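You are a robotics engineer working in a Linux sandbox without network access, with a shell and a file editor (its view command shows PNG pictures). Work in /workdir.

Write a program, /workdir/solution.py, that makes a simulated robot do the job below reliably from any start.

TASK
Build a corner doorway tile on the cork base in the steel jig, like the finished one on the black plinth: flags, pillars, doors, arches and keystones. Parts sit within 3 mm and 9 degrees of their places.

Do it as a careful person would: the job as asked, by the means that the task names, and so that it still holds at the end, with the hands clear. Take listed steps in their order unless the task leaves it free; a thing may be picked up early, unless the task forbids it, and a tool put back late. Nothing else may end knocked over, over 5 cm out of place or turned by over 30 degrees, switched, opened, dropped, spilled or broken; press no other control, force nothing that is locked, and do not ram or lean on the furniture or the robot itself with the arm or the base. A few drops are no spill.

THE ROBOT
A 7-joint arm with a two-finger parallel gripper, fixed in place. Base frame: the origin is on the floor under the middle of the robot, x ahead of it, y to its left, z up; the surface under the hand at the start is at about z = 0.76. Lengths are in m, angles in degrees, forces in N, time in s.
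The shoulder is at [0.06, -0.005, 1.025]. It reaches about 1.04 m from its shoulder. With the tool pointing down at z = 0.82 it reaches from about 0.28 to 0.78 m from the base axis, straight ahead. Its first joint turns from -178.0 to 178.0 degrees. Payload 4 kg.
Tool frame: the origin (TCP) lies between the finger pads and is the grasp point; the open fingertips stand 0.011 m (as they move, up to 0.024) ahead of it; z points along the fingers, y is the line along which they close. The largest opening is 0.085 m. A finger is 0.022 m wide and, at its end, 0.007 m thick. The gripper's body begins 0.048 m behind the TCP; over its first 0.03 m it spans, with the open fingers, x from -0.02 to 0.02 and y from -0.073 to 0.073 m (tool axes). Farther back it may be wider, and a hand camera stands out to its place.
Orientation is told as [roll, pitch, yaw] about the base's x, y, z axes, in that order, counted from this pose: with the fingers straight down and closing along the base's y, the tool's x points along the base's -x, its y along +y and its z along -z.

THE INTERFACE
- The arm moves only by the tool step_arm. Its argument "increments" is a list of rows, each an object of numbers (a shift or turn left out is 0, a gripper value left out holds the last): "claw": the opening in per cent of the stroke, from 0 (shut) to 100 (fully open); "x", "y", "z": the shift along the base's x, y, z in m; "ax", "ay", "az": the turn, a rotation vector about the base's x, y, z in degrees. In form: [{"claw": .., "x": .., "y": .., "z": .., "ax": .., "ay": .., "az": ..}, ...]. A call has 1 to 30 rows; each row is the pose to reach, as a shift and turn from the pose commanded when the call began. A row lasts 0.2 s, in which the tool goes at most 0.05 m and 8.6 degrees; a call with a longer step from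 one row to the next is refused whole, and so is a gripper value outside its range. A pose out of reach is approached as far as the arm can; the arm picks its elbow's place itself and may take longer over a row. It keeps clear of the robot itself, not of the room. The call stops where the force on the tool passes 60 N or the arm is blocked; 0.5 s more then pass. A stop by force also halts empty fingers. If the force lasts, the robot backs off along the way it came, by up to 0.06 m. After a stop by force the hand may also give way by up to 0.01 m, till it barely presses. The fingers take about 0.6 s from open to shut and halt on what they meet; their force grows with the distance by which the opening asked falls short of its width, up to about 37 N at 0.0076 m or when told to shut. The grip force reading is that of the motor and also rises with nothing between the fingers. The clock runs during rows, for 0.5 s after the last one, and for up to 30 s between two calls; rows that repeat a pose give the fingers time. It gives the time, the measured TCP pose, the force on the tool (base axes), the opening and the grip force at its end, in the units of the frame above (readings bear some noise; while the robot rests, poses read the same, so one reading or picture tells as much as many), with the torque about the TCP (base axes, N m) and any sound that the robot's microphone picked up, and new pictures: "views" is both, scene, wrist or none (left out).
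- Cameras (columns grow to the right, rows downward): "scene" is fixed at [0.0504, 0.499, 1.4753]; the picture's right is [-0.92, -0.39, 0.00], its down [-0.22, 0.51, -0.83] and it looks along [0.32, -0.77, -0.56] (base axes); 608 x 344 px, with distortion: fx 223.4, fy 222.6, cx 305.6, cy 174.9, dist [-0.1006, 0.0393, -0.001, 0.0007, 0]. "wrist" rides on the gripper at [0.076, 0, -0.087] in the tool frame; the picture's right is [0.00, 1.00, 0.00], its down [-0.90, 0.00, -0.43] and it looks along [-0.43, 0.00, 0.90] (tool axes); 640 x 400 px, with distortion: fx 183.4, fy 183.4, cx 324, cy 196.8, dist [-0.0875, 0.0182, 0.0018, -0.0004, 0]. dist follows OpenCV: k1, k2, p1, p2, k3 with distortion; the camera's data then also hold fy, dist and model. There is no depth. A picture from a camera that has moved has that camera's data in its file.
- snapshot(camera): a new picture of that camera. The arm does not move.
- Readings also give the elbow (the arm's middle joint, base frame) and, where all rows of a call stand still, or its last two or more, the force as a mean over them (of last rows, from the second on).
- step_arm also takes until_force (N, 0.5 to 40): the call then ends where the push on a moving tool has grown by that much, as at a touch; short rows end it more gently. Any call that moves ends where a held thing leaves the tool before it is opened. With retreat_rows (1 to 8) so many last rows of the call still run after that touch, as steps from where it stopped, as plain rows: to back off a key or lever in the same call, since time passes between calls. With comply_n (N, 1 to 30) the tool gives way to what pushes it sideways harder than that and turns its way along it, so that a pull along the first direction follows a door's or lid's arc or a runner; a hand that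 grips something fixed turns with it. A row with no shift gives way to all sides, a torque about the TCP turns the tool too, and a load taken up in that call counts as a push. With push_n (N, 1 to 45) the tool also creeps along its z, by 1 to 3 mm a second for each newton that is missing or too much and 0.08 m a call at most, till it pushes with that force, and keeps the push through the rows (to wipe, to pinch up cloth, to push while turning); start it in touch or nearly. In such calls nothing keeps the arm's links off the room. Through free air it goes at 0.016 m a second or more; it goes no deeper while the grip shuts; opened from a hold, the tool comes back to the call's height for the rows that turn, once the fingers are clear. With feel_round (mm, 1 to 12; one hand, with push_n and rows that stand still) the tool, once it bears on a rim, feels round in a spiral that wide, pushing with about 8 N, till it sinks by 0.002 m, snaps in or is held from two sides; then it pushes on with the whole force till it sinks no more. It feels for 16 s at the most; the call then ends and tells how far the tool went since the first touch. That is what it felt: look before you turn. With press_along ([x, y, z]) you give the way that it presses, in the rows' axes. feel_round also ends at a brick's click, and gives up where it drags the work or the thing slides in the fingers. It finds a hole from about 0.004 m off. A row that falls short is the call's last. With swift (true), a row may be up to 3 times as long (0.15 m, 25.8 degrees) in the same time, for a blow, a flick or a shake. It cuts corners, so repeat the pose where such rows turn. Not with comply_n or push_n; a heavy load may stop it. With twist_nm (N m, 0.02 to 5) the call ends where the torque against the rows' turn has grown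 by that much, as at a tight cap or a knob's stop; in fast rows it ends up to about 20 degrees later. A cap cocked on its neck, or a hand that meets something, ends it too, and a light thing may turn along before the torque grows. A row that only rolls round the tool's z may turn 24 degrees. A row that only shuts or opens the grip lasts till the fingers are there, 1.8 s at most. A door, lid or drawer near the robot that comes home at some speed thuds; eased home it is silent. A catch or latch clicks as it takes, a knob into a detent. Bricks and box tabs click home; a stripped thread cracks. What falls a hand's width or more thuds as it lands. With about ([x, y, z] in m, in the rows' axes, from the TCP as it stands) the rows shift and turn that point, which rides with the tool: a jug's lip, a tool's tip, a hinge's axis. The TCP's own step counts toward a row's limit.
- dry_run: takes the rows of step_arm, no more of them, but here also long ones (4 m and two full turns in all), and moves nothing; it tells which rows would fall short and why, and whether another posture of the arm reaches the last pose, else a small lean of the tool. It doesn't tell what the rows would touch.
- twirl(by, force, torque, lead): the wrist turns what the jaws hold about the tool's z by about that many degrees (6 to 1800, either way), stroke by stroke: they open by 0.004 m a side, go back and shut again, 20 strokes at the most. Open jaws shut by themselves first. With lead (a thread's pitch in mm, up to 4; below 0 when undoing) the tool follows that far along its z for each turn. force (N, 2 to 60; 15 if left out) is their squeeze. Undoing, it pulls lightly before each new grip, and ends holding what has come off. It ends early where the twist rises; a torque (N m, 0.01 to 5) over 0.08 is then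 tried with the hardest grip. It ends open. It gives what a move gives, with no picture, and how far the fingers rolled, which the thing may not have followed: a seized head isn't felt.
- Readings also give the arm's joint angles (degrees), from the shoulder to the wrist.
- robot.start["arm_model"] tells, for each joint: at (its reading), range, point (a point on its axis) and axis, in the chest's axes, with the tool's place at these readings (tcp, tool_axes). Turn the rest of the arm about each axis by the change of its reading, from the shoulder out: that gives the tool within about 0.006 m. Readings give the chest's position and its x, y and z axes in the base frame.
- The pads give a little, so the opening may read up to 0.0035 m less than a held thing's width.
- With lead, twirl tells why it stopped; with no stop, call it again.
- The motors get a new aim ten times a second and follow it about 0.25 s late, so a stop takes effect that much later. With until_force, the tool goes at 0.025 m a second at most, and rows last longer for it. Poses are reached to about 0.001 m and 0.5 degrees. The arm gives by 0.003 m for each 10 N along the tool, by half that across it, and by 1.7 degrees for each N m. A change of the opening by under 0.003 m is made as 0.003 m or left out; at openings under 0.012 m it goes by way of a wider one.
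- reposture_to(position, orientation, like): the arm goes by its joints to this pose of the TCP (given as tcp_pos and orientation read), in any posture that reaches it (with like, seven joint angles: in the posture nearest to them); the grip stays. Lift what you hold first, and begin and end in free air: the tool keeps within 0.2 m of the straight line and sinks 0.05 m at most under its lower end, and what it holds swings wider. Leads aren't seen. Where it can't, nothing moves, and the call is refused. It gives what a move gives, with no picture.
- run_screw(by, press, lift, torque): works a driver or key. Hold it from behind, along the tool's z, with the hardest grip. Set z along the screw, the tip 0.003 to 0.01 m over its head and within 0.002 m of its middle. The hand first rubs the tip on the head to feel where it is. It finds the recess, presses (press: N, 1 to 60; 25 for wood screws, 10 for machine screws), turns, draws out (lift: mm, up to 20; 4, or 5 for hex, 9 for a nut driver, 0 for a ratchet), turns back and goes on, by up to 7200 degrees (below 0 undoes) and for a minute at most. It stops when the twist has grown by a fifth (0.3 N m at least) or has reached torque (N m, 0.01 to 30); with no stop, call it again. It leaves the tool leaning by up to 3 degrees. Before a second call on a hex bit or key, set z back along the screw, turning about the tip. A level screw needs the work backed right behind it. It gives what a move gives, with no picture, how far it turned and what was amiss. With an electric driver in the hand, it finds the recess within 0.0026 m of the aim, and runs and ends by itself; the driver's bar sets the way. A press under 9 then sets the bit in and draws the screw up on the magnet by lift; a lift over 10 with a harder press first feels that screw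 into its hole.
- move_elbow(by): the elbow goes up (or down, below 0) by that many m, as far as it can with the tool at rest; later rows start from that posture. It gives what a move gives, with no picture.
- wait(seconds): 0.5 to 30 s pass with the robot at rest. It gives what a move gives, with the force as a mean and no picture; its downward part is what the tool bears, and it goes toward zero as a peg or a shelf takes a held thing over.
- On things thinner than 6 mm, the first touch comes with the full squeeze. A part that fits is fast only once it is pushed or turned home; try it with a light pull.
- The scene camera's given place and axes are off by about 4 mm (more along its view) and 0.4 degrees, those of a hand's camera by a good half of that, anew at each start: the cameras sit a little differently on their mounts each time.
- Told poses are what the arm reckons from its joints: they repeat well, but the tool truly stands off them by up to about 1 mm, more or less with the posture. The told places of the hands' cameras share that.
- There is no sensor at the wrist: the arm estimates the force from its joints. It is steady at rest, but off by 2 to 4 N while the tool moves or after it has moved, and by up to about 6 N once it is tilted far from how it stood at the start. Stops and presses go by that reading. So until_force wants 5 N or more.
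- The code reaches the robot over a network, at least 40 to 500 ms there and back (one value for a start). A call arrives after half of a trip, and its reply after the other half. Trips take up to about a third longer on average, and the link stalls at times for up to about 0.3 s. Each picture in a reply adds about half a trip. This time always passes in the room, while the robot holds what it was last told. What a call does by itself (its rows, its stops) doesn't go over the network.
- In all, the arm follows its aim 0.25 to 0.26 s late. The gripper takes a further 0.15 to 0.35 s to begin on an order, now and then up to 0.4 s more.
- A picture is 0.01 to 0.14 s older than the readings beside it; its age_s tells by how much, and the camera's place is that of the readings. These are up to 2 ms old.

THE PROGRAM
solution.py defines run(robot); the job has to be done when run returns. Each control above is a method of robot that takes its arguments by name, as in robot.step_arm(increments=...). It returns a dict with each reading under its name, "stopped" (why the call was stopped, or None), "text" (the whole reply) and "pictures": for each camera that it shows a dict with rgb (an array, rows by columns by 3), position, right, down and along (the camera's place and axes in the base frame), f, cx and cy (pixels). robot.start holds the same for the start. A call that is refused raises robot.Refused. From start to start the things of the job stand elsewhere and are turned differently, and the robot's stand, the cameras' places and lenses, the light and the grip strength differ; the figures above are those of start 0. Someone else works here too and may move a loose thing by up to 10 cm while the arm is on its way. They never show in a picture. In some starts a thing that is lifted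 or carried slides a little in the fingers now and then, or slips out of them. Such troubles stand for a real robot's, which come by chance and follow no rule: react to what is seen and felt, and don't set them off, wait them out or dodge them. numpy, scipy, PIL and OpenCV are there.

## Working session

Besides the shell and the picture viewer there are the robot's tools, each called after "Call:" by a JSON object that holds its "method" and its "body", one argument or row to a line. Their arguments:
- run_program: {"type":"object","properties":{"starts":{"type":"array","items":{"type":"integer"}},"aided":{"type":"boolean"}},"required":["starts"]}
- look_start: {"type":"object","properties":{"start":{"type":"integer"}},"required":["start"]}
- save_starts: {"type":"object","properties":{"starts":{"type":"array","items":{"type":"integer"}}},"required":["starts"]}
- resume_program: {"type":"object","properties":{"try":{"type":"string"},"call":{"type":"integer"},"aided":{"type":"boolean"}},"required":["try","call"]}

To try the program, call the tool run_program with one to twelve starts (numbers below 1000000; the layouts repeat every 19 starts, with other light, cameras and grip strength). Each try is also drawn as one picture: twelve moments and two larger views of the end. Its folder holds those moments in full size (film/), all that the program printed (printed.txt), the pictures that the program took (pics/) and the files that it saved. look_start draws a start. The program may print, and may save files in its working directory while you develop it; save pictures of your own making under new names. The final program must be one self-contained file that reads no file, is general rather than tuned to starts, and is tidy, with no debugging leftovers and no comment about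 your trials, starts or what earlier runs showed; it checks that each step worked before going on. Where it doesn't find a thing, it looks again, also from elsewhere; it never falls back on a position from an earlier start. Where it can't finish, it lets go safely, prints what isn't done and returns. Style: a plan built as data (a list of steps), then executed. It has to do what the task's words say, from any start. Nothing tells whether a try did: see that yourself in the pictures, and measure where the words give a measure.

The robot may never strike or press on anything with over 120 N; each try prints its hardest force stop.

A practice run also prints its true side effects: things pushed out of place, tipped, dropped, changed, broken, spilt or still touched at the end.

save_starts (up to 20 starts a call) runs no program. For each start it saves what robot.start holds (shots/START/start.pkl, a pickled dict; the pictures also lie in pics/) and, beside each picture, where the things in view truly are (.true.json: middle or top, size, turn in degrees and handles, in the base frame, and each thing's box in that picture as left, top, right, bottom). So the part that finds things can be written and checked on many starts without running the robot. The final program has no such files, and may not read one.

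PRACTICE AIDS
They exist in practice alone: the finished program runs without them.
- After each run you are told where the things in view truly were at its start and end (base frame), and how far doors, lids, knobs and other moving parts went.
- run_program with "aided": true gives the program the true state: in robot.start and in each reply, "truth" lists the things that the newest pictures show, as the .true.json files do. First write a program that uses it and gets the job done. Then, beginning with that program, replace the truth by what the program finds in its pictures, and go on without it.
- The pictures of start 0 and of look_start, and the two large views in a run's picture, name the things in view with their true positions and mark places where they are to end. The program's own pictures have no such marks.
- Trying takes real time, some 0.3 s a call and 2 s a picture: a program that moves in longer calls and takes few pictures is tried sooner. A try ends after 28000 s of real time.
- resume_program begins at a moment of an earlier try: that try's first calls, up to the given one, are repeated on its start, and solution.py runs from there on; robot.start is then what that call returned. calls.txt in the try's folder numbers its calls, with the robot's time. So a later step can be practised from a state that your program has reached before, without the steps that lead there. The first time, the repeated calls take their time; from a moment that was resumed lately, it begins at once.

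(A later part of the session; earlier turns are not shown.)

```bash
cd /workdir; cat src/a_geometry.py src/b_shapes.py src/c_vision.py
```

```text
"""Build a corner doorway tile on the cork base in the steel jig.

The hand camera finds the jig and the parts by fitting drawn models of them to its pictures. PLAN lists the parts
in the order in which they go in. Each is looked at closely, taken, measured in the fingers, lowered onto its seat
by touch, and then checked by sight. After any surprise the bench is looked over anew; a part that has fallen is
stood upright again before it is seated.

Lengths are in mm, angles in degrees and forces in N; poses are in the robot's base frame unless said otherwise.
"""
import base64
import bz2
import functools
import itertools
import math
from collections import Counter, namedtuple

import cv2
import numpy as np
from scipy import ndimage
from scipy.spatial import ConvexHull, cKDTree
from scipy.spatial.transform import Rotation

TABLE = 760.0
SHOULDER = np.array([60.0, 0.0, 1025.0])
X, Y, UP = np.eye(3)
FLAT = np.array([1.0, 1.0, 0.0])


# ---------------------------------------------------------------- geometry

def turn(vector):
    return Rotation.from_rotvec(vector, degrees=True).as_matrix()


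def rz(angle):
    c, s = math.cos(math.radians(angle)), math.sin(math.radians(angle))
    return np.array([[c, -s, 0], [s, c, 0], [0, 0, 1.0]])


def ry(angle):
    c, s = math.cos(math.radians(angle)), math.sin(math.radians(angle))
    return np.array([[c, 0, s], [0, 1.0, 0], [-s, 0, c]])


def turn_between(a, b):
    return Rotation.from_matrix(b @ a.T).as_rotvec(degrees=True)


def length(v):
    return float(np.linalg.norm(v))


def unit(v):
    return v / length(v)


def heading(v):
    return math.degrees(math.atan2(v[1], v[0]))


def angle_between(a, b):
    return math.degrees(math.atan2(length(np.cross(a, b)), a @ b))


def at_height(p, z):
    return np.array([p[0], p[1], z], float)


def aligning(a, b):
    """The shortest turn that takes the direction a to b."""
    axis = np.cross(a, b)
    if length(axis) < 1e-6:
        axis = np.cross(a, np.eye(3)[np.argmin(np.abs(a))])
    return turn(unit(axis) * angle_between(a, b))


class Pose(namedtuple('Pose', 'p R')):
    def __matmul__(self, other):
        return Pose(self.p + self.R @ other.p, self.R @ other.R)

    def inverse(self):
        return Pose(-self.R.T @ self.p, self.R.T)

    def apply(self, points):
        return points @ self.R.T + self.p

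    def shifted(self, by):
        return Pose(self.p + by, self.R)

    def twisted(self, twist, about):
        """Shifted by twist[:3] and turned by twist[3:] (radians) about a point."""
        R = Rotation.from_rotvec(twist[3:]).as_matrix()
        return Pose(about + twist[:3] + R @ (self.p - about), R @ self.R)


def level_pose(x, y, z, yaw):
    return Pose(np.array([x, y, z], float), rz(yaw))


# ---------------------------------------------------------------- the things
# Colours are (brightness, warmth), both counted in the brightness of the mat.

MAT, STONE, OCHRE, CREAM = (1.0, 0.0), (1.9, 0.27), (1.6, 1.3), (2.3, 0.65)
STEEL, BLACK, CORK, BEECH, OAK = (2.4, 0.37), (0.5, 0.1), (1.65, 1.15), (1.5, 0.93), (0.75, 0.17)


def box(x, y, z, colour=STONE):
    return np.array(list(itertools.product(x, y, z)), float), colour


def prism(outline, half_depth, colour=STONE):
    return np.array([(x, y, z) for x, z in outline for y in (-half_depth, half_depth)], float), colour


def slab(x, y):
    """A stretch of a flag, whose outer edges and corners are rounded."""
    rings = ((17.3, 0), (18.3, 1.2), (18.3, 6.4), (17.3, 7.6))
    whole = [rz(a) @ (half, side * (half - 3.5), z) for half, z in rings for a in (0, 90, 180, 270) for side in (-1, 1)]
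    return np.unique(np.clip(whole, *zip(x, y, (0, 9))).round(3), axis=0), STONE


def peg(x, y, foot, top, colour=CREAM):
    rings = ((3.1, foot), (3.1, top - 3), (2.2, top))
    return np.array([(x + a * r, y + b * r, z) for r, z in rings for a in (-1, 1) for b in (-1, 1)]), colour


def stud(x, y, foot, top):
    return np.array([(x, y, z) + rz(a) @ X * 2.9 for a in range(0, 360, 45) for z in (foot, top)]), STEEL


def around(*pieces):
    return [(corners @ rz(a).T, colour) for corners, colour in pieces for a in (0, 90, 180, 270)]


PIECES = {
    'plain flag': [slab((-19, 19), (-19, 19))],
    'holed flag': [slab((-19, -12.8), (-19, 19)), slab((-6.2, 19), (-19, 19)),
                   slab((-12.8, -6.2), (-19, 6.2)), slab((-12.8, -6.2), (12.8, 19))],
    'pillar': [box((-9.2, 5.6), (-5.6, 9.2), (0, 75.2)), box((5.6, 9.2), (4.2, 9.2), (0, 75.2)),
               box((-9.2, -4.2), (-9.2, -5.6), (0, 75.2)), box((4.2, 9.2), (-9.2, -4.2), (0, 75.2))],
    'jamb': [box((-5.6, 9.2), (-9.2, 9.2), (0, 47.2)), box((-9.2, -5.6), (4.2, 9.2), (0, 47.2)),
             box((-9.2, -5.6), (-9.2, -4.2), (0, 47.2)), peg(0, 0, 47.2, 55.6)],
    'door': [box((-21.8, 21.8), (-2.8, 2.8), (0, 46.6), OAK),
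             prism([(-19, 46.6), (19, 46.6), (13, 54.7), (5, 58.9), (-5, 58.9), (-13, 54.7)], 2.8, OAK)],
    'arch': [prism([(-26.5, 1.5), (-14.3, 12.3), (-17, 26.8), (-26.5, 26.8)], 9.2),
             prism([(-1.7, 12.3), (11.5, 0), (29.5, 0), (29.5, 26.8), (1, 26.8)], 9.2),
             box((-14.5, -1.5), (-9.2, 9.2), (12.3, 16)), box((-30, -26.5), (-2.9, 2.9), (0, 26.8))],
    'keystone': [prism([(-5.7, 0), (5.7, 0), (8.4, 15.9), (-8.4, 15.9)], 10.2, OCHRE)],
    'holder': [box((-30, 30), (-17.3, 17.3), (0, 18.8), BEECH), box((-30, 30), (24.7, 43), (0, 18.8), BEECH),
               box((-30, 30), (-43, -24.7), (0, 18.8), BEECH), box((-29, 29), (-25, 25), (0, 5), BLACK)],
    'jig': [box((-59.9, 59.9), (-59.9, 59.9), (0, 6.4), STEEL), box((-38, 38), (-38, 38), (6.4, 12), CORK),
            *around(box((38, 49.8), (-13.8, 13.8), (6.4, 9.6), BLACK), stud(45, 0, 9.6, 10.9)),
            peg(-28.5, 28.5, 12, 33), peg(28.5, 28.5, 12, 33), peg(-28.5, -28.5, 12, 33), peg(19, -19, 12, 16.6)],
}
FLAGS = ('plain flag', 'holed flag')
# the heights at which a part may come to rest: the table, the jig's plate, the cork and the flags
FLOORS = (0, 6.4, 12, 21)


class Shape:
    """A solid made of convex pieces, with its stones' pattern where it has one."""

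    def __init__(self, kind):
        self.pieces, sides, planes, colours, side_of = [], {}, [], [], []
        for corners, colour in PIECES[kind]:
            own = np.unique(ConvexHull(corners).equations.round(4) + 0.0, axis=0)
            self.pieces.append((corners, slice(len(planes), len(planes) + len(own))))
            for plane in own:
                planes.append(plane)
                colours.append(colour)
                side_of.append(sides.setdefault((colour, *plane[:3].round()), len(sides)))
        self.planes, self.colours, self.side_of = np.array(planes), np.float32(colours), np.array(side_of)
        self.corners = np.vstack([corners for corners, _ in self.pieces])
        self.low, self.high = self.corners.min(0), self.corners.max(0)
        self.centre = (self.low + self.high) / 2
        self.radius = np.linalg.norm(self.corners - self.centre, axis=1).max()
        self.pattern, self.rests = None, [UP]
        if kind not in ('jig', 'holder'):
            counts = np.round(self.high - self.low).astype(int) + 1
            self.pitch = (self.high - self.low) / (counts - 1)
            grid = self.low + self.pitch * np.moveaxis(np.indices(counts), 0, -1)
            inside = self.outside_by(grid) < 0.5
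            self.shell = inside & ~ndimage.binary_erosion(inside)
            self.skin = grid[self.shell]
            self.balance = grid[inside].mean(0)
            self.rests += [up for up in self.steady_faces() if angle_between(up, UP) > 5]

    def steady_faces(self):
        """The directions that point up in each of the ways that the solid can lie."""
        for plane in np.unique(ConvexHull(self.corners).equations.round(3) + 0.0, axis=0):
            up = -unit(plane[:3])
            corners = (self.corners - self.balance) @ aligning(up, UP).T
            low = corners[:, 2].min()
            foot = ConvexHull(corners[corners[:, 2] < low + 0.2, :2])
            if foot.equations[:, 2].max() < 0.11 * low:
                yield up

    def outside_by(self, points):
        beyond = points @ self.planes[:, :3].T + self.planes[:, 3]
        return np.min([beyond[..., own].max(-1) for _, own in self.pieces], axis=0)

    def paint(self, colours):
        """Spread one colour for each point of the skin over a grid of half the pitch."""
        volume = np.zeros(self.shell.shape + (2,), np.float32)
        volume[self.shell] = colours
        volume = volume[tuple(ndimage.distance_transform_edt(~self.shell, return_distances=False, return_indices=True))]
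        self.pattern = ndimage.zoom(volume, [(2 * n - 1) / n for n in self.shell.shape] + [1], order=1)

    def colour_at(self, points, faces):
        if self.pattern is None:
            return self.colours[faces]
        cells = np.clip(np.rint(2 * (points - self.low) / self.pitch).astype(int), 0, np.array(self.pattern.shape[:3]) - 1)
        return self.pattern[tuple(cells.T)]


SHAPES = {kind: Shape(kind) for kind in PIECES}


class Body:
    def __init__(self, kind, pose):
        self.kind, self.shape, self.pose = kind, SHAPES[kind], pose

    @property
    def centre(self):
        return self.pose.apply(self.shape.centre)

    @property
    def corners(self):
        return self.pose.apply(self.shape.corners)

    @property
    def tilt(self):
        return angle_between(self.pose.R[:, 2], UP)

    @property
    def in_holder(self):
        return self.kind == 'door' and abs(self.pose.p[2] - TABLE - 5) < 1 and self.tilt < 5

    @property
    def glow(self):
        """How much warm light falls on its sides from below: the holder throws that on a door that stands in it."""
        return 3.6 * self.in_holder

    def at(self, pose):
        return Body(self.kind, pose)


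def lying(kind, R, place):
    """A body of this attitude on the table, its middle over a place."""
    shape = SHAPES[kind]
    return Body(kind, Pose(at_height(place[:2] - (R @ shape.centre)[:2], TABLE - (shape.corners @ R[2]).min()), R))


def tip_ahead(opening):
    """How far the fingertips stand ahead of the TCP."""
    return math.sqrt(57.15 ** 2 - (opening / 2 - 5) ** 2) - 33.1


def hand_boxes(opening):
    """The hand as boxes in the tool's frame: fingers, linkage and palm, then body, socket, camera and wrist."""
    h, t = opening / 2, tip_ahead(opening)
    finger = [((-11, 11), (h, h + 7.5), (t - 20, t)), ((-12, 12), (h, h + 14), (t - 38, t - 20)),
              ((-19, 19), (min(h, 8), h + 32), (t - 62, t - 38))]
    rest = [((-20, 20), (-73, 73), (-95, t - 62)), ((-38, 38), (-46, 46), (-160, -78)), ((-60, -38), (-16, 16), (-120, -78)),
            ((38, 106), (-23, 23), (-135, -76)), ((-48, 100), (-48, 48), (-310, -150))]
    return finger + [(x, (-y[1], -y[0]), z) for x, y, z in finger] + rest


def box_points(spans, pitch):
    """Points all over the faces of a box."""
    axes = [np.linspace(a, b, 2 + int((b - a) / pitch)) for a, b in spans]
    grid = np.stack(np.meshgrid(*axes, indexing='ij'), -1)
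    shell = np.ones(grid.shape[:3], bool)
    shell[1:-1, 1:-1, 1:-1] = False
    return grid[shell]


# ---------------------------------------------------------------- pictures and model fitting

def blur(image, sigma):
    return cv2.GaussianBlur(image, (0, 0), sigma, borderType=cv2.BORDER_REPLICATE)


def grow(mask, by):
    return cv2.dilate(mask.astype(np.uint8), cv2.getStructuringElement(cv2.MORPH_ELLIPSE, (2 * by + 1,) * 2)) > 0


def features(colour):
    """Log brightness and warmth per brightness, each scaled to its usual scatter."""
    bright = colour[..., 0] + 0.25
    warm = colour[..., 1] / bright
    return np.dstack([np.log(bright) / 0.09, warm / (1 + 2.5 * np.abs(warm)) / 0.025])


class Camera:
    """The hand camera: its told mount, the error of that mount, and its blur in pixels."""
    mount = Pose(np.array([75.7, 0, -86.9]), ry(-25.5) @ rz(90))

    def __init__(self):
        self.error, self.blur = np.zeros(6), 0.8


def told_pose(data):
    axes = np.column_stack([data['right'], data['down'], data['along']])
    return Pose(1000 * np.array(data['position']), Rotation.from_matrix(axes).as_matrix())


class Picture:
    def __init__(self, data, camera, opening):
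        self.data, self.camera, self.told = data, camera, told_pose(data)
        self.tool = self.told @ camera.mount.inverse()
        rgb = data['rgb'].astype(np.float32)
        self.free = np.ones(rgb.shape[:2], np.uint8)
        for spans in hand_boxes(opening)[:7]:
            outline = cv2.convexHull(np.int32(self.project(self.tool.apply(box_points(spans, 12)))))
            cv2.fillConvexPoly(self.free, outline, 0)
        self.free = cv2.erode(self.free, np.ones((3, 3), np.uint8), borderValue=0)
        glare = (rgb.min(2) > 225) & (rgb.max(2) > 252)
        rgb /= self.mat_colour(rgb)
        bright = rgb.mean(2)
        green = blur(rgb[..., 1] - 1.2 * bright, 1.0) > 0.03
        warm = np.select([glare, green], [bright * STEEL[1] / STEEL[0], -0.4 * bright], rgb[..., 0] - rgb[..., 2])
        self.colour = np.dstack([bright, warm])

    def mat_colour(self, rgb):
        pixels = blur(rgb, 1.5)[::3, ::3][self.free[::3, ::3] > 0] + 0.5
        coolness = pixels[:, 2] / pixels[:, 0]
        mat = np.median(pixels[coolness >= np.percentile(coolness, 75)], axis=0)
        for _ in range(3):
            ratio = pixels / mat
            bright = ratio.mean(1, keepdims=True)
            like = (np.abs(bright[:, 0] - 1) < 0.35) & (np.abs(ratio / bright - 1).max(1) < 0.05)
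            if like.any():
                mat = np.median(pixels[like], axis=0)
        return mat

    @property
    def pose(self):
        return self.told @ Pose(self.camera.error[:3], Rotation.from_rotvec(self.camera.error[3:]).as_matrix())

    def project(self, points):
        q = self.pose.inverse().apply(points)
        z = np.maximum(q[..., 2], 1e-3)
        x, y = q[..., 0] / z, q[..., 1] / z
        k1, k2, p1, p2, k3 = self.data['dist']
        r = x * x + y * y
        g = 1 + r * (k1 + r * (k2 + r * k3))
        u = self.data['cx'] + self.data['f'] * (x * g + 2 * p1 * x * y + p2 * (r + 2 * x * x))
        v = self.data['cy'] + self.data['fy'] * (y * g + p1 * (r + 2 * y * y) + 2 * p2 * x * y)
        return np.clip(np.stack([u, v], -1), -3000, 3000).astype(np.float32)

    def sample(self, image, pixels, how=cv2.INTER_LINEAR):
        return cv2.remap(image, pixels, None, how)

    def shows(self, points):
        """The share of these points that lies in the picture and clear of the hand."""
        return self.sample(self.free, self.project(points[None]), cv2.INTER_NEAREST).mean()


Layer = namedtuple('Layer', 'near colour side')


class Crop:
    """A picture resampled as if its camera looked straight at a point, with the known things drawn to match."""

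    def __init__(self, picture, centre, radius, step, others=()):
        eye = picture.pose
        along = unit(centre - eye.p)
        right = unit(np.cross(eye.R[:, 1], along))
        self.frame = Pose(eye.p, np.column_stack([right, np.cross(along, right), along]))
        depth = length(centre - eye.p)
        self.step, self.focal = step, depth / step
        self.half = int(radius / math.sqrt(max(0.3, 1 - (radius / depth) ** 2)) / step) + 1
        self.slopes = np.arange(-self.half, self.half + 1, dtype=np.float32) / np.float32(self.focal)
        self.rays = np.stack(np.broadcast_arrays(self.slopes, self.slopes[:, None], np.float32(1)), -1)
        pixels = picture.project(self.frame.apply(self.rays * depth))
        zoom = max(0.05, math.sqrt(abs(np.linalg.det(pixels[self.half:, self.half:][[0, 1], [1, 0]] - pixels[self.half, self.half]))))
        smoothing = max(0.01, 0.45 * math.sqrt(max(0, zoom ** 2 - 1)))
        self.blur = math.hypot(picture.camera.blur, smoothing) / zoom
        colour = blur(picture.colour, smoothing) if smoothing > 0.3 else picture.colour
        self.seen = np.maximum(picture.sample(colour, pixels), np.float32([0, -9]))
        self.valid = picture.sample(picture.free, pixels, cv2.INTER_NEAREST) > 0
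        size = self.valid.shape
        layer = Layer(np.zeros(size, np.float32), np.full(size + (2,), MAT, np.float32), np.zeros(size, int))
        self.behind = self.draw(layer, others)

    def project(self, points):
        q = self.frame.inverse().apply(points)
        return q[..., :2] / np.maximum(q[..., 2:], 1.0) * self.focal + self.half

    def bare(self):
        """Where the crop shows the bare mat."""
        bright, warm = np.moveaxis(blur(self.seen, 0.8), -1, 0)
        return (np.abs(warm) < 0.03 + 0.045 * bright) & (bright < 1.6) & (bright > 0.35)

    def draw(self, base, bodies):
        """Cast the crop's rays at bodies, over what is drawn already; near is the inverse depth."""
        near, colour, side = base.near.copy(), base.colour.copy(), base.side.copy()
        for body in bodies:
            shape, pose = body.shape, self.frame.inverse() @ body.pose
            middle = pose.apply(shape.centre)
            if length(middle[:2]) - 1.5 * shape.radius > 1.42 * self.slopes[-1] * middle[2]:
                continue
            normals = shape.planes[:, :3] @ pose.R.T
            offsets = normals @ pose.p - shape.planes[:, 3]
            planes = np.float32(normals / np.where(offsets == 0, 1e-6, offsets)[:, None])
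            face = np.full(near.shape, -1)
            for corners, own in shape.pieces:
                q = pose.apply(corners)
                outline = q[:, :2] / np.maximum(q[:, 2:], 1.0) * self.focal + self.half
                (x0, y0), (x1, y1) = np.maximum(outline.min(0), 0).astype(int), np.maximum(outline.max(0) + 1, 0).astype(int)
                front, (a, b, c) = offsets[own] < 0, planes[own].T[..., None, None]
                hits = a * self.slopes[x0:x1] + (b * self.slopes[y0:y1, None] + c)
                if hits.size and front.any():
                    entries = hits[front]
                    entry = entries.min(0)
                    met = entry > np.maximum(hits[~front].max(0), near[y0:y1, x0:x1])
                    near[y0:y1, x0:x1][met] = entry[met]
                    face[y0:y1, x0:x1][met] = own.start + np.flatnonzero(front)[entries[:, met].argmin(0)]
            met = face >= 0
            faces = face[met]
            points = pose.inverse().apply(self.rays[met] / near[met][:, None])
            height = np.maximum(points @ body.pose.R[2] + body.pose.p[2] - TABLE, 0)
            aside = 1 - (shape.planes[:, :3] @ body.pose.R[2])[faces]
            shade = np.maximum(0.25, 1 - aside * (0.34 + 0.25 * np.exp(-height / 7)))
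            colour[met] = shape.colour_at(points, faces) * np.c_[shade, shade * (1 + body.glow * aside * np.exp(-height / 45))]
            side[met] = side.max() + 1 + shape.side_of[faces]
        return Layer(near, colour, side)

    def expected(self, layer, softness=0.0):
        """The layer as this camera would show it, each side lit as brightly as it is seen."""
        sides, weight, prior = layer.side.ravel(), self.valid.ravel(), 12 / self.step ** 2
        gains = ((np.bincount(sides, weight * self.seen[..., 0].ravel()) + prior)
                 / (np.bincount(sides, weight * blur(layer.colour[..., 0], self.blur).ravel()) + prior))
        lit = layer.colour * np.float32(np.clip(gains, 0.5, 1.6))[layer.side][..., None]
        return features(blur(lit, math.hypot(self.blur, softness / self.step)))

    def misfit(self, expected, softness=0.0):
        """Seen minus expected, with most of the broad shading taken out."""
        seen = blur(self.seen, softness / self.step) if softness else self.seen
        rest = (features(seen) - expected) * self.valid[..., None]
        return (rest - np.float32([0.85, 0.4]) * blur(rest, 3.5 / self.step)) * self.valid[..., None]

    def pull(self, bodies, about, softness):
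        """Normal equations for the twist about a point that makes bodies fit this crop better."""
        layer = self.draw(self.behind, bodies)
        own = layer.near > self.behind.near
        zone = grow(own, math.ceil((1.0 + 1.5 * softness) / self.step)) & self.valid
        zone &= cv2.dilate(layer.near * own, np.ones((2 * math.ceil((1.0 + 1.5 * softness) / self.step) + 1,) * 2)) > 0.97 * layer.near
        if not zone.any():
            return np.zeros((6, 6)), np.zeros(6)
        expected = self.expected(layer, softness)
        rest = self.misfit(expected, softness)[zone]
        size = 2 * math.ceil((1.0 + 1.5 * softness) / self.step) + 1
        near = np.where(own, layer.near, cv2.dilate(layer.near * own, np.ones((size, size))))[zone]
        gx, gy = (cv2.Sobel(expected, -1, *order, ksize=1, scale=0.5)[zone] for order in ((1, 0), (0, 1)))
        rays = self.rays[zone]
        shift = np.stack([-gx, -gy, gx * rays[:, :1] + gy * rays[:, 1:2]], -1) * (self.focal * near)[:, None, None] @ self.frame.R.T
        arms = self.frame.apply(rays / near[:, None]) - about
        slope = np.concatenate([shift, np.cross(arms[:, None], shift)], -1).reshape(-1, 6)
        weighted = slope.T * (self.step ** 2 / (1 + (rest.ravel() / 2) ** 2))
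        return weighted @ slope, weighted @ rest.ravel()

    def costs(self, bodies):
        """The misfit round the bodies without them and with them."""
        layer = self.draw(self.behind, bodies)
        zone = grow(layer.near > self.behind.near, math.ceil(3 / self.step)) & self.valid
        return np.array([np.log1p((self.misfit(self.expected(drawn))[zone] / 2) ** 2).sum()
                         for drawn in (self.behind, layer)]) * self.step ** 2


ON_TABLE = np.eye(6)[:, [0, 1, 5]]
LEVEL = np.eye(6)[:, [0, 1, 2, 5]]
ANY_WAY = np.eye(6)


class Fit(namedtuple('Fit', 'bodies gain quality')):
    """gain is the misfit that the bodies take away, quality its share of all the misfit round them."""

    @property
    def body(self):
        return self.bodies[0]


def fit(bodies, crops, freedom, softnesses):
    """Move bodies, as one, to where they best explain the crops."""
    if not crops:
        return Fit(bodies, 0.0, 0.0)
    lever = np.array([1, 1, 1] + [bodies[0].shape.radius] * 3)
    for softness in softnesses:
        about = bodies[0].centre
        H, b = map(sum, zip(*(crop.pull(bodies, about, softness) for crop in crops)))
        twist = freedom @ np.linalg.solve(freedom.T @ (H + np.diag(2.0 * lever ** 2)) @ freedom, freedom.T @ b) * 1.3
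        twist /= max(1, length(twist * lever) / (1 + 2 * softness))
        bodies = [body.at(body.pose.twisted(twist, about)) for body in bodies]
    without, within = sum(crop.costs(bodies) for crop in crops)
    return Fit(bodies, without - within, (without - within) / (without + 1))


def calibrate(camera, jig, pictures):
    """Find the error of the camera's mount, its blur and the jig's place together."""
    prior = np.diag([1 / 2.0 ** 2] * 3 + [1 / 0.004 ** 2] * 3 + [0] * 3) * 400
    for step, softness in [(2.0, 4), (2.0, 3), (2.0, 2), (2.0, 2), (1.5, 1), (1.0, 1), (1.0, 0), (0.7, 0), (0.7, 0), (0.7, 0)]:
        H, b = prior.copy(), -prior @ np.r_[camera.error, 0, 0, 0]
        for picture in pictures:
            own_H, own_b = Crop(picture, jig.centre, 95, step).pull([jig], jig.centre, softness)
            eye, arm = picture.pose, jig.centre - picture.pose.p
            effect = np.c_[-np.block([[eye.R, np.cross(eye.R.T, arm).T], [np.zeros((3, 3)), eye.R]]), ON_TABLE]
            H, b = H + effect.T @ own_H @ effect, b + effect.T @ own_b
        change = np.linalg.solve(H, b) * 1.2
        camera.error = camera.error + change[:6]
        jig = jig.at(jig.pose.twisted(ON_TABLE @ change[6:], jig.centre))
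        if softness == 0 and step == 1.0:
            misfits = {}
            for camera.blur in np.arange(0.5, 1.9, 0.15):
                misfits[camera.blur] = sum(Crop(picture, jig.centre, 95, 1.0).costs([jig])[1] for picture in pictures[:2])
            camera.blur = min(misfits, key=misfits.get)
    return jig
```

```bash
cd /workdir; cat src/d_search.py src/e_arm.py
```

```text
# ---------------------------------------------------------------- finding things

def nearest_views(pictures, point, count=4):
    around_point = point + 15 * np.vstack([np.eye(3), -np.eye(3)])
    showing = [picture for picture in pictures if picture.shows(around_point) > 0.8]
    return sorted(showing, key=lambda picture: length(picture.pose.p - point))[:count]


def refine(body, views, others, freedom, softnesses=(2, 1, 1, 0.5, 0, 0), step=0.8):
    return fit([body], [Crop(view, body.centre, body.shape.radius + 12, step, others) for view in views], freedom, softnesses)


def resting(kind, place, rests, every=15):
    return [lying(kind, rz(yaw) @ aligning(up, UP), place) for up in rests for yaw in range(0, 360, every)]


def quarter_turned(body, kind):
    """A part of some kind in the place of a body, in each attitude that is steady and about whole quarter turns from the body's."""
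    floor = min(FLOORS, key=lambda height: abs(body.corners[:, 2].min() - TABLE - height))
    for R, up in itertools.product(body.pose.R @ Rotation.create_group('O').as_matrix(), SHAPES[kind].rests):
        if angle_between(R[2], up) < 25:
            turned = lying(kind, aligning(R @ up, UP) @ R, body.centre)
            yield turned.at(turned.pose.shifted(floor * UP))


def tumbled(kind, centre, every=20):
    """A body in attitudes spread evenly over all that there are."""
    count = int(41250 / every ** 2)
    ups = [ry(math.degrees(math.acos(1 - (2 * k + 1) / count))) @ rz(137.5 * k) for k in range(count)]
    return [Body(kind, Pose(centre - rz(yaw) @ R @ SHAPES[kind].centre, rz(yaw) @ R)) for R in ups for yaw in range(0, 360, every)]


def shifts_within(reach, pitch, heights=(0,)):
    steps = np.arange(-reach, reach + 0.1, pitch)
    return np.array(list(itertools.product(steps, steps, heights)))


def match(guesses, shifts, pictures, others, step):
    """Slide a drawing of each guess over the pictures; give the guesses at their best shifts, best first."""
    centre = np.mean([guess.centre for guess in guesses], axis=0)
    size = max(guess.shape.radius + length(guess.centre - centre) for guess in guesses) + 3 * step
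    reach = np.linalg.norm(shifts, axis=1).max()
    costs = np.zeros((2, len(guesses), len(shifts)), np.float32)
    for picture in pictures:
        crop, stencil = Crop(picture, centre, size + reach, step, others), Crop(picture, centre, size, step)
        plain = features(blur(crop.behind.colour, crop.blur + 0.5))
        seen = features(blur(crop.seen, 0.5))
        seen, plain = np.where(crop.valid[..., None], seen, plain) * TRUST, plain * TRUST
        energy, unexplained = (seen ** 2).sum(2), ((seen - plain) ** 2).sum(2)
        places = (crop.project(centre + shifts) - stencil.half).T[::-1]
        for k, guess in enumerate(guesses):
            layer = stencil.draw(stencil.behind, [guess])
            own, ring = layer.near > 0, grow(layer.near > 0, 2)
            drawn = features(blur(layer.colour, crop.blur + 0.5)) * TRUST * own[..., None]
            inside, outside = np.float32(own), np.float32(ring & ~own)
            rim, body = (cv2.matchTemplate(unexplained, mask, cv2.TM_CCORR) for mask in (outside, inside))
            likeness = cv2.matchTemplate(seen, drawn, cv2.TM_CCORR)
            left = cv2.matchTemplate(energy, inside, cv2.TM_CCORR) - 2 * likeness + (drawn ** 2).sum()
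            for row, cost in enumerate((left + rim, body + rim)):
                costs[row, k] += ndimage.map_coordinates(cost, places, order=1, mode='nearest')
    shares = (costs[0] + 1) / (costs[1] + 1)
    return [(guesses[k].at(guesses[k].pose.shifted(shifts[shares[k].argmin()])), shares[k].min()) for k in np.argsort(shares.min(1))]


TRUST = np.float32([0.6, 1.0])


def identify(guesses, shifts, views, others, freedom, keep=6):
    """The best fit that comes of the few most promising of many guesses."""
    chosen = []
    for guess, share in match(guesses, shifts, views[:3], others, 1.6):
        if share > 0.75 or len(chosen) == keep:
            break
        if all(guess.kind != other.kind or length(turn_between(guess.pose.R, other.pose.R)) > 35 for other in chosen):
            chosen.append(guess)
    rough = sorted((refine(guess, views[:3], others, freedom, (3, 2, 1, 1), 1.3) for guess in chosen), key=merit, reverse=True)
    fine = [refine(found.body, views, others, freedom, (1, 0.5, 0, 0)) for found in rough[:1 + keep // 3]]
    return max(fine, key=merit, default=Fit(guesses[:1], 0.0, 0.0))


def merit(found):
    return found.quality * abs(found.gain) ** 0.25


def as_held(part, pivot, down, picture, others):
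    """The part where it is seen to have slid or pivoted between the pads; only a clear change counts."""
    axis, flag = picture.tool.R[:, 1], part.kind in FLAGS
    freedom = np.array([np.r_[down, 0, 0, 0], np.r_[np.cross(axis, part.centre - pivot), axis]]).T
    guesses = [part.at(part.pose.twisted(np.r_[0, 0, 0, angle * axis], pivot)) for angle in np.radians(range(-24, 25, 3))]
    likely = [guess for guess, _ in match(guesses, np.outer(np.arange(-3, 12 if flag else 24), down), [picture], others, 1.0)[:4]]
    crops = [Crop(picture, part.centre + 8 * down, part.shape.radius + 18, 0.5, others)]
    still = fit([part], crops, freedom, ())

    def benefit(found):
        change = length(found.body.centre - part.centre) / 300 + length(turn_between(part.pose.R, found.body.pose.R)) / 300
        return min(found.quality - still.quality, (found.gain - still.gain) / (abs(found.gain) + 100)) - change

    best = max((fit([start], crops, freedom, (1.5, 1, 0.5, 0, 0, 0)) for start in [part] + likely), key=benefit)
    return best.body if benefit(best) > (0.07 if flag else 0.035) else part


def beyond(now, before):
    """How far features lie outside all that another picture shows at and next to each pixel."""
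    kernel = np.ones((3, 3))
    return np.linalg.norm(np.maximum(0, np.maximum(now - cv2.dilate(before, kernel), cv2.erode(before, kernel) - now)), axis=2)


Blob = namedtuple('Blob', 'centre size places')


class Chart:
    """The table from above: where it ends, and how high the things on it stand that have no model."""
    CELL, SIZE, LEVELS, TALLEST = 2.0, 600, np.arange(3.0, 130, 6), 128

    def __init__(self, centre, pictures):
        self.origin = centre[:2] - self.CELL * self.SIZE / 2
        votes = np.zeros((2, self.SIZE, self.SIZE))
        for picture in pictures:
            crop, bare, _ = self.read(picture, [])
            votes += [self.warp(crop, bare, 0), self.warp(crop, crop.valid, 0)]
        labels, _ = ndimage.label(~grow(votes[0] < np.maximum(2, 0.8 * votes[1]), 3))
        sizes = np.bincount(labels.ravel())[1:]
        mat = self.places(*np.nonzero(np.isin(labels, 1 + np.flatnonzero(sizes > 0.1 * sizes.max()))))
        self.table = grow(self.cover(mat), 3)
        self.unseen = ~grow(self.cover(np.vstack([mat, SHOULDER])), 3)
        self.clear, self.odd = np.zeros((2, len(self.LEVELS), self.SIZE, self.SIZE), np.uint8)
        self.clutter = np.float32(self.TALLEST * self.table)
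        self.first_views, self.first_known = [], []

    def cells(self, points):
        """Row and column indices under points."""
        cells = np.clip(np.rint((points[..., :2] - self.origin) / self.CELL).astype(int), 0, self.SIZE - 1)
        return cells[..., 1], cells[..., 0]

    def places(self, rows, columns):
        return np.stack([self.origin[0] + self.CELL * columns, self.origin[1] + self.CELL * rows, TABLE + 0.0 * rows], -1)

    def cover(self, points):
        outline = cv2.convexHull(np.int32(np.rint((points[:, :2] - self.origin) / self.CELL)))
        return cv2.fillConvexPoly(np.zeros((self.SIZE, self.SIZE), np.uint8), outline, 1) > 0

    def warp(self, crop, image, height, flags=cv2.WARP_INVERSE_MAP):
        """What a crop that looks straight down shows behind each cell at a height."""
        a, b, c = crop.project(self.places(np.array([0, 0, 1]), np.array([0, 1, 0])) + height * UP)
        size = (self.SIZE, self.SIZE) if flags else crop.valid.shape
        warped = cv2.warpAffine(np.float32(image), np.column_stack([b - a, c - a, a]), size, flags=flags)
        return warped > 0 if image.dtype == bool else warped

    @staticmethod
    def read(picture, known):
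        """A view straight down, where it shows bare mat, and where something that isn't known."""
        height = picture.pose.p[2] - TABLE
        crop = Crop(picture, at_height(picture.pose.p, TABLE), 0.84 * height, height / 170, known)
        bare, unknown = crop.bare(), crop.valid & ~grow(crop.behind.near > 0, 3)
        return crop, bare & unknown, ~bare & unknown

    def carve(self, pictures, known):
        """Whatever no picture looks through to the bare mat may be solid; what is out of view stays as it was."""
        self.clear[:] = self.odd[:] = 0
        views = np.zeros_like(self.clear[0])
        for picture in pictures:
            crop, bare, strange = self.read(picture, known)
            on_table = self.warp(crop, ~grow(~self.table, 2), 0, flags=0)
            bare = ~grow(~bare, 1) & on_table
            views += self.warp(crop, crop.valid, self.LEVELS[0])
            for k, height in enumerate(self.LEVELS):
                self.clear[k] += self.warp(crop, bare, height)
                self.odd[k] += self.warp(crop, strange & on_table, height)
        solid = np.logical_and.accumulate(self.clear == 0)
        occupied = ndimage.binary_opening(solid[0] & (self.odd[0] >= 2), iterations=2) | (solid[0] & (views < 2) & (self.clutter > 0))
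        self.clutter = np.float32(occupied * np.minimum(solid.sum(0) * 6 + 3, np.where(self.clutter > 0, self.clutter, self.TALLEST)))

    def blobs(self):
        solid = ((self.odd[1:4] >= 2) & (self.odd[1:4] >= 4 * np.int16(self.clear[1:4]))).any(0) & self.table
        labels, _ = ndimage.label(ndimage.binary_opening(solid, iterations=2))
        for k, box in enumerate(ndimage.find_objects(labels), 1):
            rows, columns = np.nonzero(labels[box] == k)
            places = self.places(rows + box[0].start, columns + box[1].start)
            centre, size, _ = cv2.minAreaRect(np.float32(places[:, :2]))
            yield Blob(at_height(centre, TABLE), np.sort(size), places)

    def novelty(self, picture, first, known):
        """A view straight down, and how far it is from both the known bodies and the first view from there."""
        crop, _, strange = self.read(picture, known)
        now = features(blur(crop.seen, 0.7))
        novelty = np.where(crop.behind.near > 0, beyond(now, crop.expected(crop.behind, 0.7 * crop.step)), 3 * strange)
        old = self.read(first, self.first_known)[0]
        change = beyond(now, features(blur(old.seen, 0.7)))
        vacated = (old.behind.near > 0) & (crop.behind.near == 0)
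        return crop, blur(np.float32(np.minimum(np.minimum(novelty, 3), np.where(vacated, 3, change))), 1.0)

    def is_old(self, found):
        """Whether a find is only something that lay there from the first."""
        views = nearest_views(self.first_views, found.body.centre)
        return refine(found.body, views, self.first_known, ON_TABLE, ()).quality > max(0.2, found.quality - 0.25)

    def suspects(self, pictures, known):
        """The places where most views show something new, the plainest first."""
        levels = self.LEVELS[:18]
        total, count = np.zeros((2, len(levels), self.SIZE, self.SIZE), np.float32)
        for picture, first in zip(pictures, self.first_views):
            crop, novelty = self.novelty(picture, first, known)
            for k, height in enumerate(levels):
                open_view = self.warp(crop, crop.valid & (crop.behind.near * (crop.frame.p[2] - TABLE - height) < 1), height)
                total[k] += self.warp(crop, novelty, height) * open_view
                count[k] += open_view
        top = ndimage.maximum_filter(self.heights(known, 0) - TABLE, 7)
        scores = total / (count + 0.7) * (levels[:, None, None] < top + 16) * self.table
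        score = blur(scores.max(0), 1.5)
        places = []
        while len(places) < 6 and score.max() > 0.5:
            peak = np.unravel_index(score.argmax(), score.shape)
            labels, _ = ndimage.label(score > 0.6 * score[peak])
            rows, columns = np.nonzero(labels == labels[peak])
            near = np.hypot(rows - peak[0], columns - peak[1]) < 70 / self.CELL
            rows, columns = rows[near], columns[near]
            profile = scores[:, rows, columns].sum(1)
            middle = self.places(rows, columns).mean(0) + UP * np.average(levels, weights=profile ** 4)
            places.append((score[rows, columns].sum(), middle))
            score[grow(self.cover(self.places(rows, columns)), 4)] = 0
        return [place for _, place in sorted(places, key=lambda weighed: -weighed[0])]

    def heights(self, bodies, leeway):
        """How high each cell is built up with these bodies; carving overrates the clutter, low things most, so it gets some leeway."""
        clutter = self.clutter - np.float32(np.where(self.clutter < 60, leeway, min(leeway, 10)))
        heights = np.where(self.unseen, np.float32(160), np.maximum(clutter, 0)) + TABLE
        for body in bodies:
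            for corners, _ in body.shape.pieces:
                corners = body.pose.apply(corners)
                np.maximum(heights, corners[:, 2].max(), out=heights, where=self.cover(corners))
        return heights


def plan_size(kind):
    return np.sort(np.ptp(SHAPES[kind].corners[:, :2], axis=0))


def tiles(places, pitch):
    """The middles of the squares that these places fill."""
    _, tile, counts = np.unique(np.floor((places - places.min(0)) / pitch), axis=0, return_inverse=True, return_counts=True)
    return [places[tile == k].mean(0) for k in np.flatnonzero(counts > 12)]


# ---------------------------------------------------------------- the arm

DOWN = np.diag([-1.0, 1.0, -1.0])
UPPER_ARM, FOREARM, WRIST = 420.8, 314.3, 309.5


class Surprise(Exception):
    """Things are not as they were believed to be."""


class Stuck(Exception):
    """There is no way to go on."""


def facing(yaw):
    """Fingers down, the camera's side towards a heading."""
    return rz(yaw + 180) @ DOWN


def posture(pose):
    """The joint angles for a tool pose with the elbow straight up."""
    w = pose.p - WRIST * pose.R[:, 2] - SHOULDER
    q4 = math.acos(np.clip((w @ w - UPPER_ARM ** 2 - FOREARM ** 2) / (2 * UPPER_ARM * FOREARM), -1, 1))
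    q2 = math.atan2(math.hypot(w[0], w[1]), w[2]) - math.atan2(FOREARM * math.sin(q4), UPPER_ARM + FOREARM * math.cos(q4))
    q1, q2, q4 = heading(w), math.degrees(q2), math.degrees(q4)
    m = ry(-q2 - q4) @ rz(-q1) @ pose.R @ rz(180)
    return np.array([q1, q2, 0, q4, -heading(m[:, 2]), math.degrees(math.acos(np.clip(m[2, 2], -1, 1))), -heading([-m[2, 0], m[2, 1]])])


def blend(start, goal, share, place):
    """A pose at a place, turned part of the way from start to goal without passing the last joint's stop."""
    lean = turn_between(np.eye(3), aligning(start.R[:, 2], goal.R[:, 2]))
    pose = Pose(place, turn(share * lean) @ start.R)
    roll = (1 - share) * posture(start)[6] + share * posture(goal)[6]
    return Pose(place, pose.R @ rz(posture(pose)[6] - roll))


def strain(*poses):
    """How awkward poses are for the arm; infinite if one is out of reach."""
    total = 0.0
    for q in map(posture, poses):
        if not (14 < q[3] < 138 and abs(q[4]) < 95 and 22 < q[5] < 112 and abs(q[6]) < 166):
            return math.inf
        total += (max(0, 45 - q[3]) / 30) ** 2 + (max(0, 45 - q[5]) / 20) ** 2 + (q[4] / 100) ** 4 + (q[6] / 160) ** 4
    return total / len(poses)


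def within_reach(pose):
    """The pose, brought nearer or farther if it has to be."""
    outward = unit((pose.p - SHOULDER) * FLAT)
    nearby = (pose.shifted(shift * outward) for shift in sorted(range(-400, 300, 10), key=abs))
    return next((other for other in nearby if strain(other) < math.inf), pose)


def between(start, goal, pace):
    """Poses along the straight line to goal."""
    for count in itertools.count(max(1, math.ceil(length(goal.p - start.p) / pace))):
        poses = [blend(start, goal, s, start.p + (goal.p - start.p) * s) for s in np.linspace(0, 1, count + 1)]
        if all(length(turn_between(a.R, b.R)) <= 8 for a, b in zip(poses, poses[1:])) or count > 80:
            return poses[1:]


class Arm:
    def __init__(self, robot):
        self.robot, self.camera = robot, Camera()
        told = told_pose(robot.start['pictures']['wrist']) @ Camera.mount.inverse()
        self.reading_offset = told.p - 1000 * np.array(robot.start['tcp_pos'])
        self.note(robot.start)

    def note(self, reply):
        R = Rotation.from_euler('xyz', reply['orientation'], degrees=True).as_matrix() @ DOWN
        self.pose = Pose(1000 * np.array(reply['tcp_pos']) + self.reading_offset, R)
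        self.opening, self.joints, self.force = 1000 * reply['grip_width'], reply['joint angles'], reply['ft_force']
        return reply['stopped']

    def move(self, *stops, pace=40, opening=None, guard=None):
        """Go through poses. With a guard, stop where the push has grown by that force, and tell if it did."""
        way = [self.pose]
        for stop in stops:
            way += between(way[-1], stop, pace)
        for first in range(1, len(way), 30):
            leg = way[first:first + 30]
            changes = [np.r_[(pose.p - self.pose.p) / 1000, turn_between(self.pose.R, pose.R)] for pose in leg]
            rows = [dict(zip(('x', 'y', 'z', 'ax', 'ay', 'az'), change.tolist())) for change in changes]
            if opening is not None:
                rows[0]['claw'] = min(100.0, opening / 0.85)
            stopped = self.note(self.robot.step_arm(increments=rows, **({'until_force': guard} if guard else {})))
            if stopped and guard and 'force' in stopped:
                return True
            if stopped or length(leg[-1].p - self.pose.p) > 15 or length(turn_between(self.pose.R, leg[-1].R)) > 6:
                raise Surprise(stopped or 'the arm fell short')
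        return False

    def settle(self, pose):
        """Go gently to a pose, and correct what the arm falls short by."""
        for _ in range(4):
            if self.move(pose, pace=5, guard=9):
                raise Surprise('the hand met something')
            if length((pose.p - self.pose.p)[:2]) < 0.4:
                break

    def rise(self, by):
        self.move(self.pose.shifted(by * UP), pace=20)

    def feel_in(self, width):
        self.note(self.robot.step_arm(increments=[{}, {}], push_n=8, feel_round=width, press_along=[0, 0, -1]))
        self.rise(2)

    def grip(self, opening):
        self.note(self.robot.step_arm(increments=[{'claw': min(100.0, opening / 0.85)}]))

    def reposture(self, pose):
        angles = Rotation.from_matrix(pose.R @ DOWN).as_euler('xyz', degrees=True)
        self.note(self.robot.reposture_to(position=(pose.p / 1000).tolist(), orientation=angles.tolist(), like=posture(pose).tolist()))

    def look(self):
        picture = Picture(self.robot.snapshot(camera='wrist')['pictures']['wrist'], self.camera, self.opening)
        self.pose = picture.tool
        return picture

    def over(self, point, yaw, height):
        """The pose that holds the camera over a point with the TCP at a height."""
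        return within_reach(Pose(at_height(point - facing(yaw) @ self.camera.mount.p, height), facing(yaw)))
```

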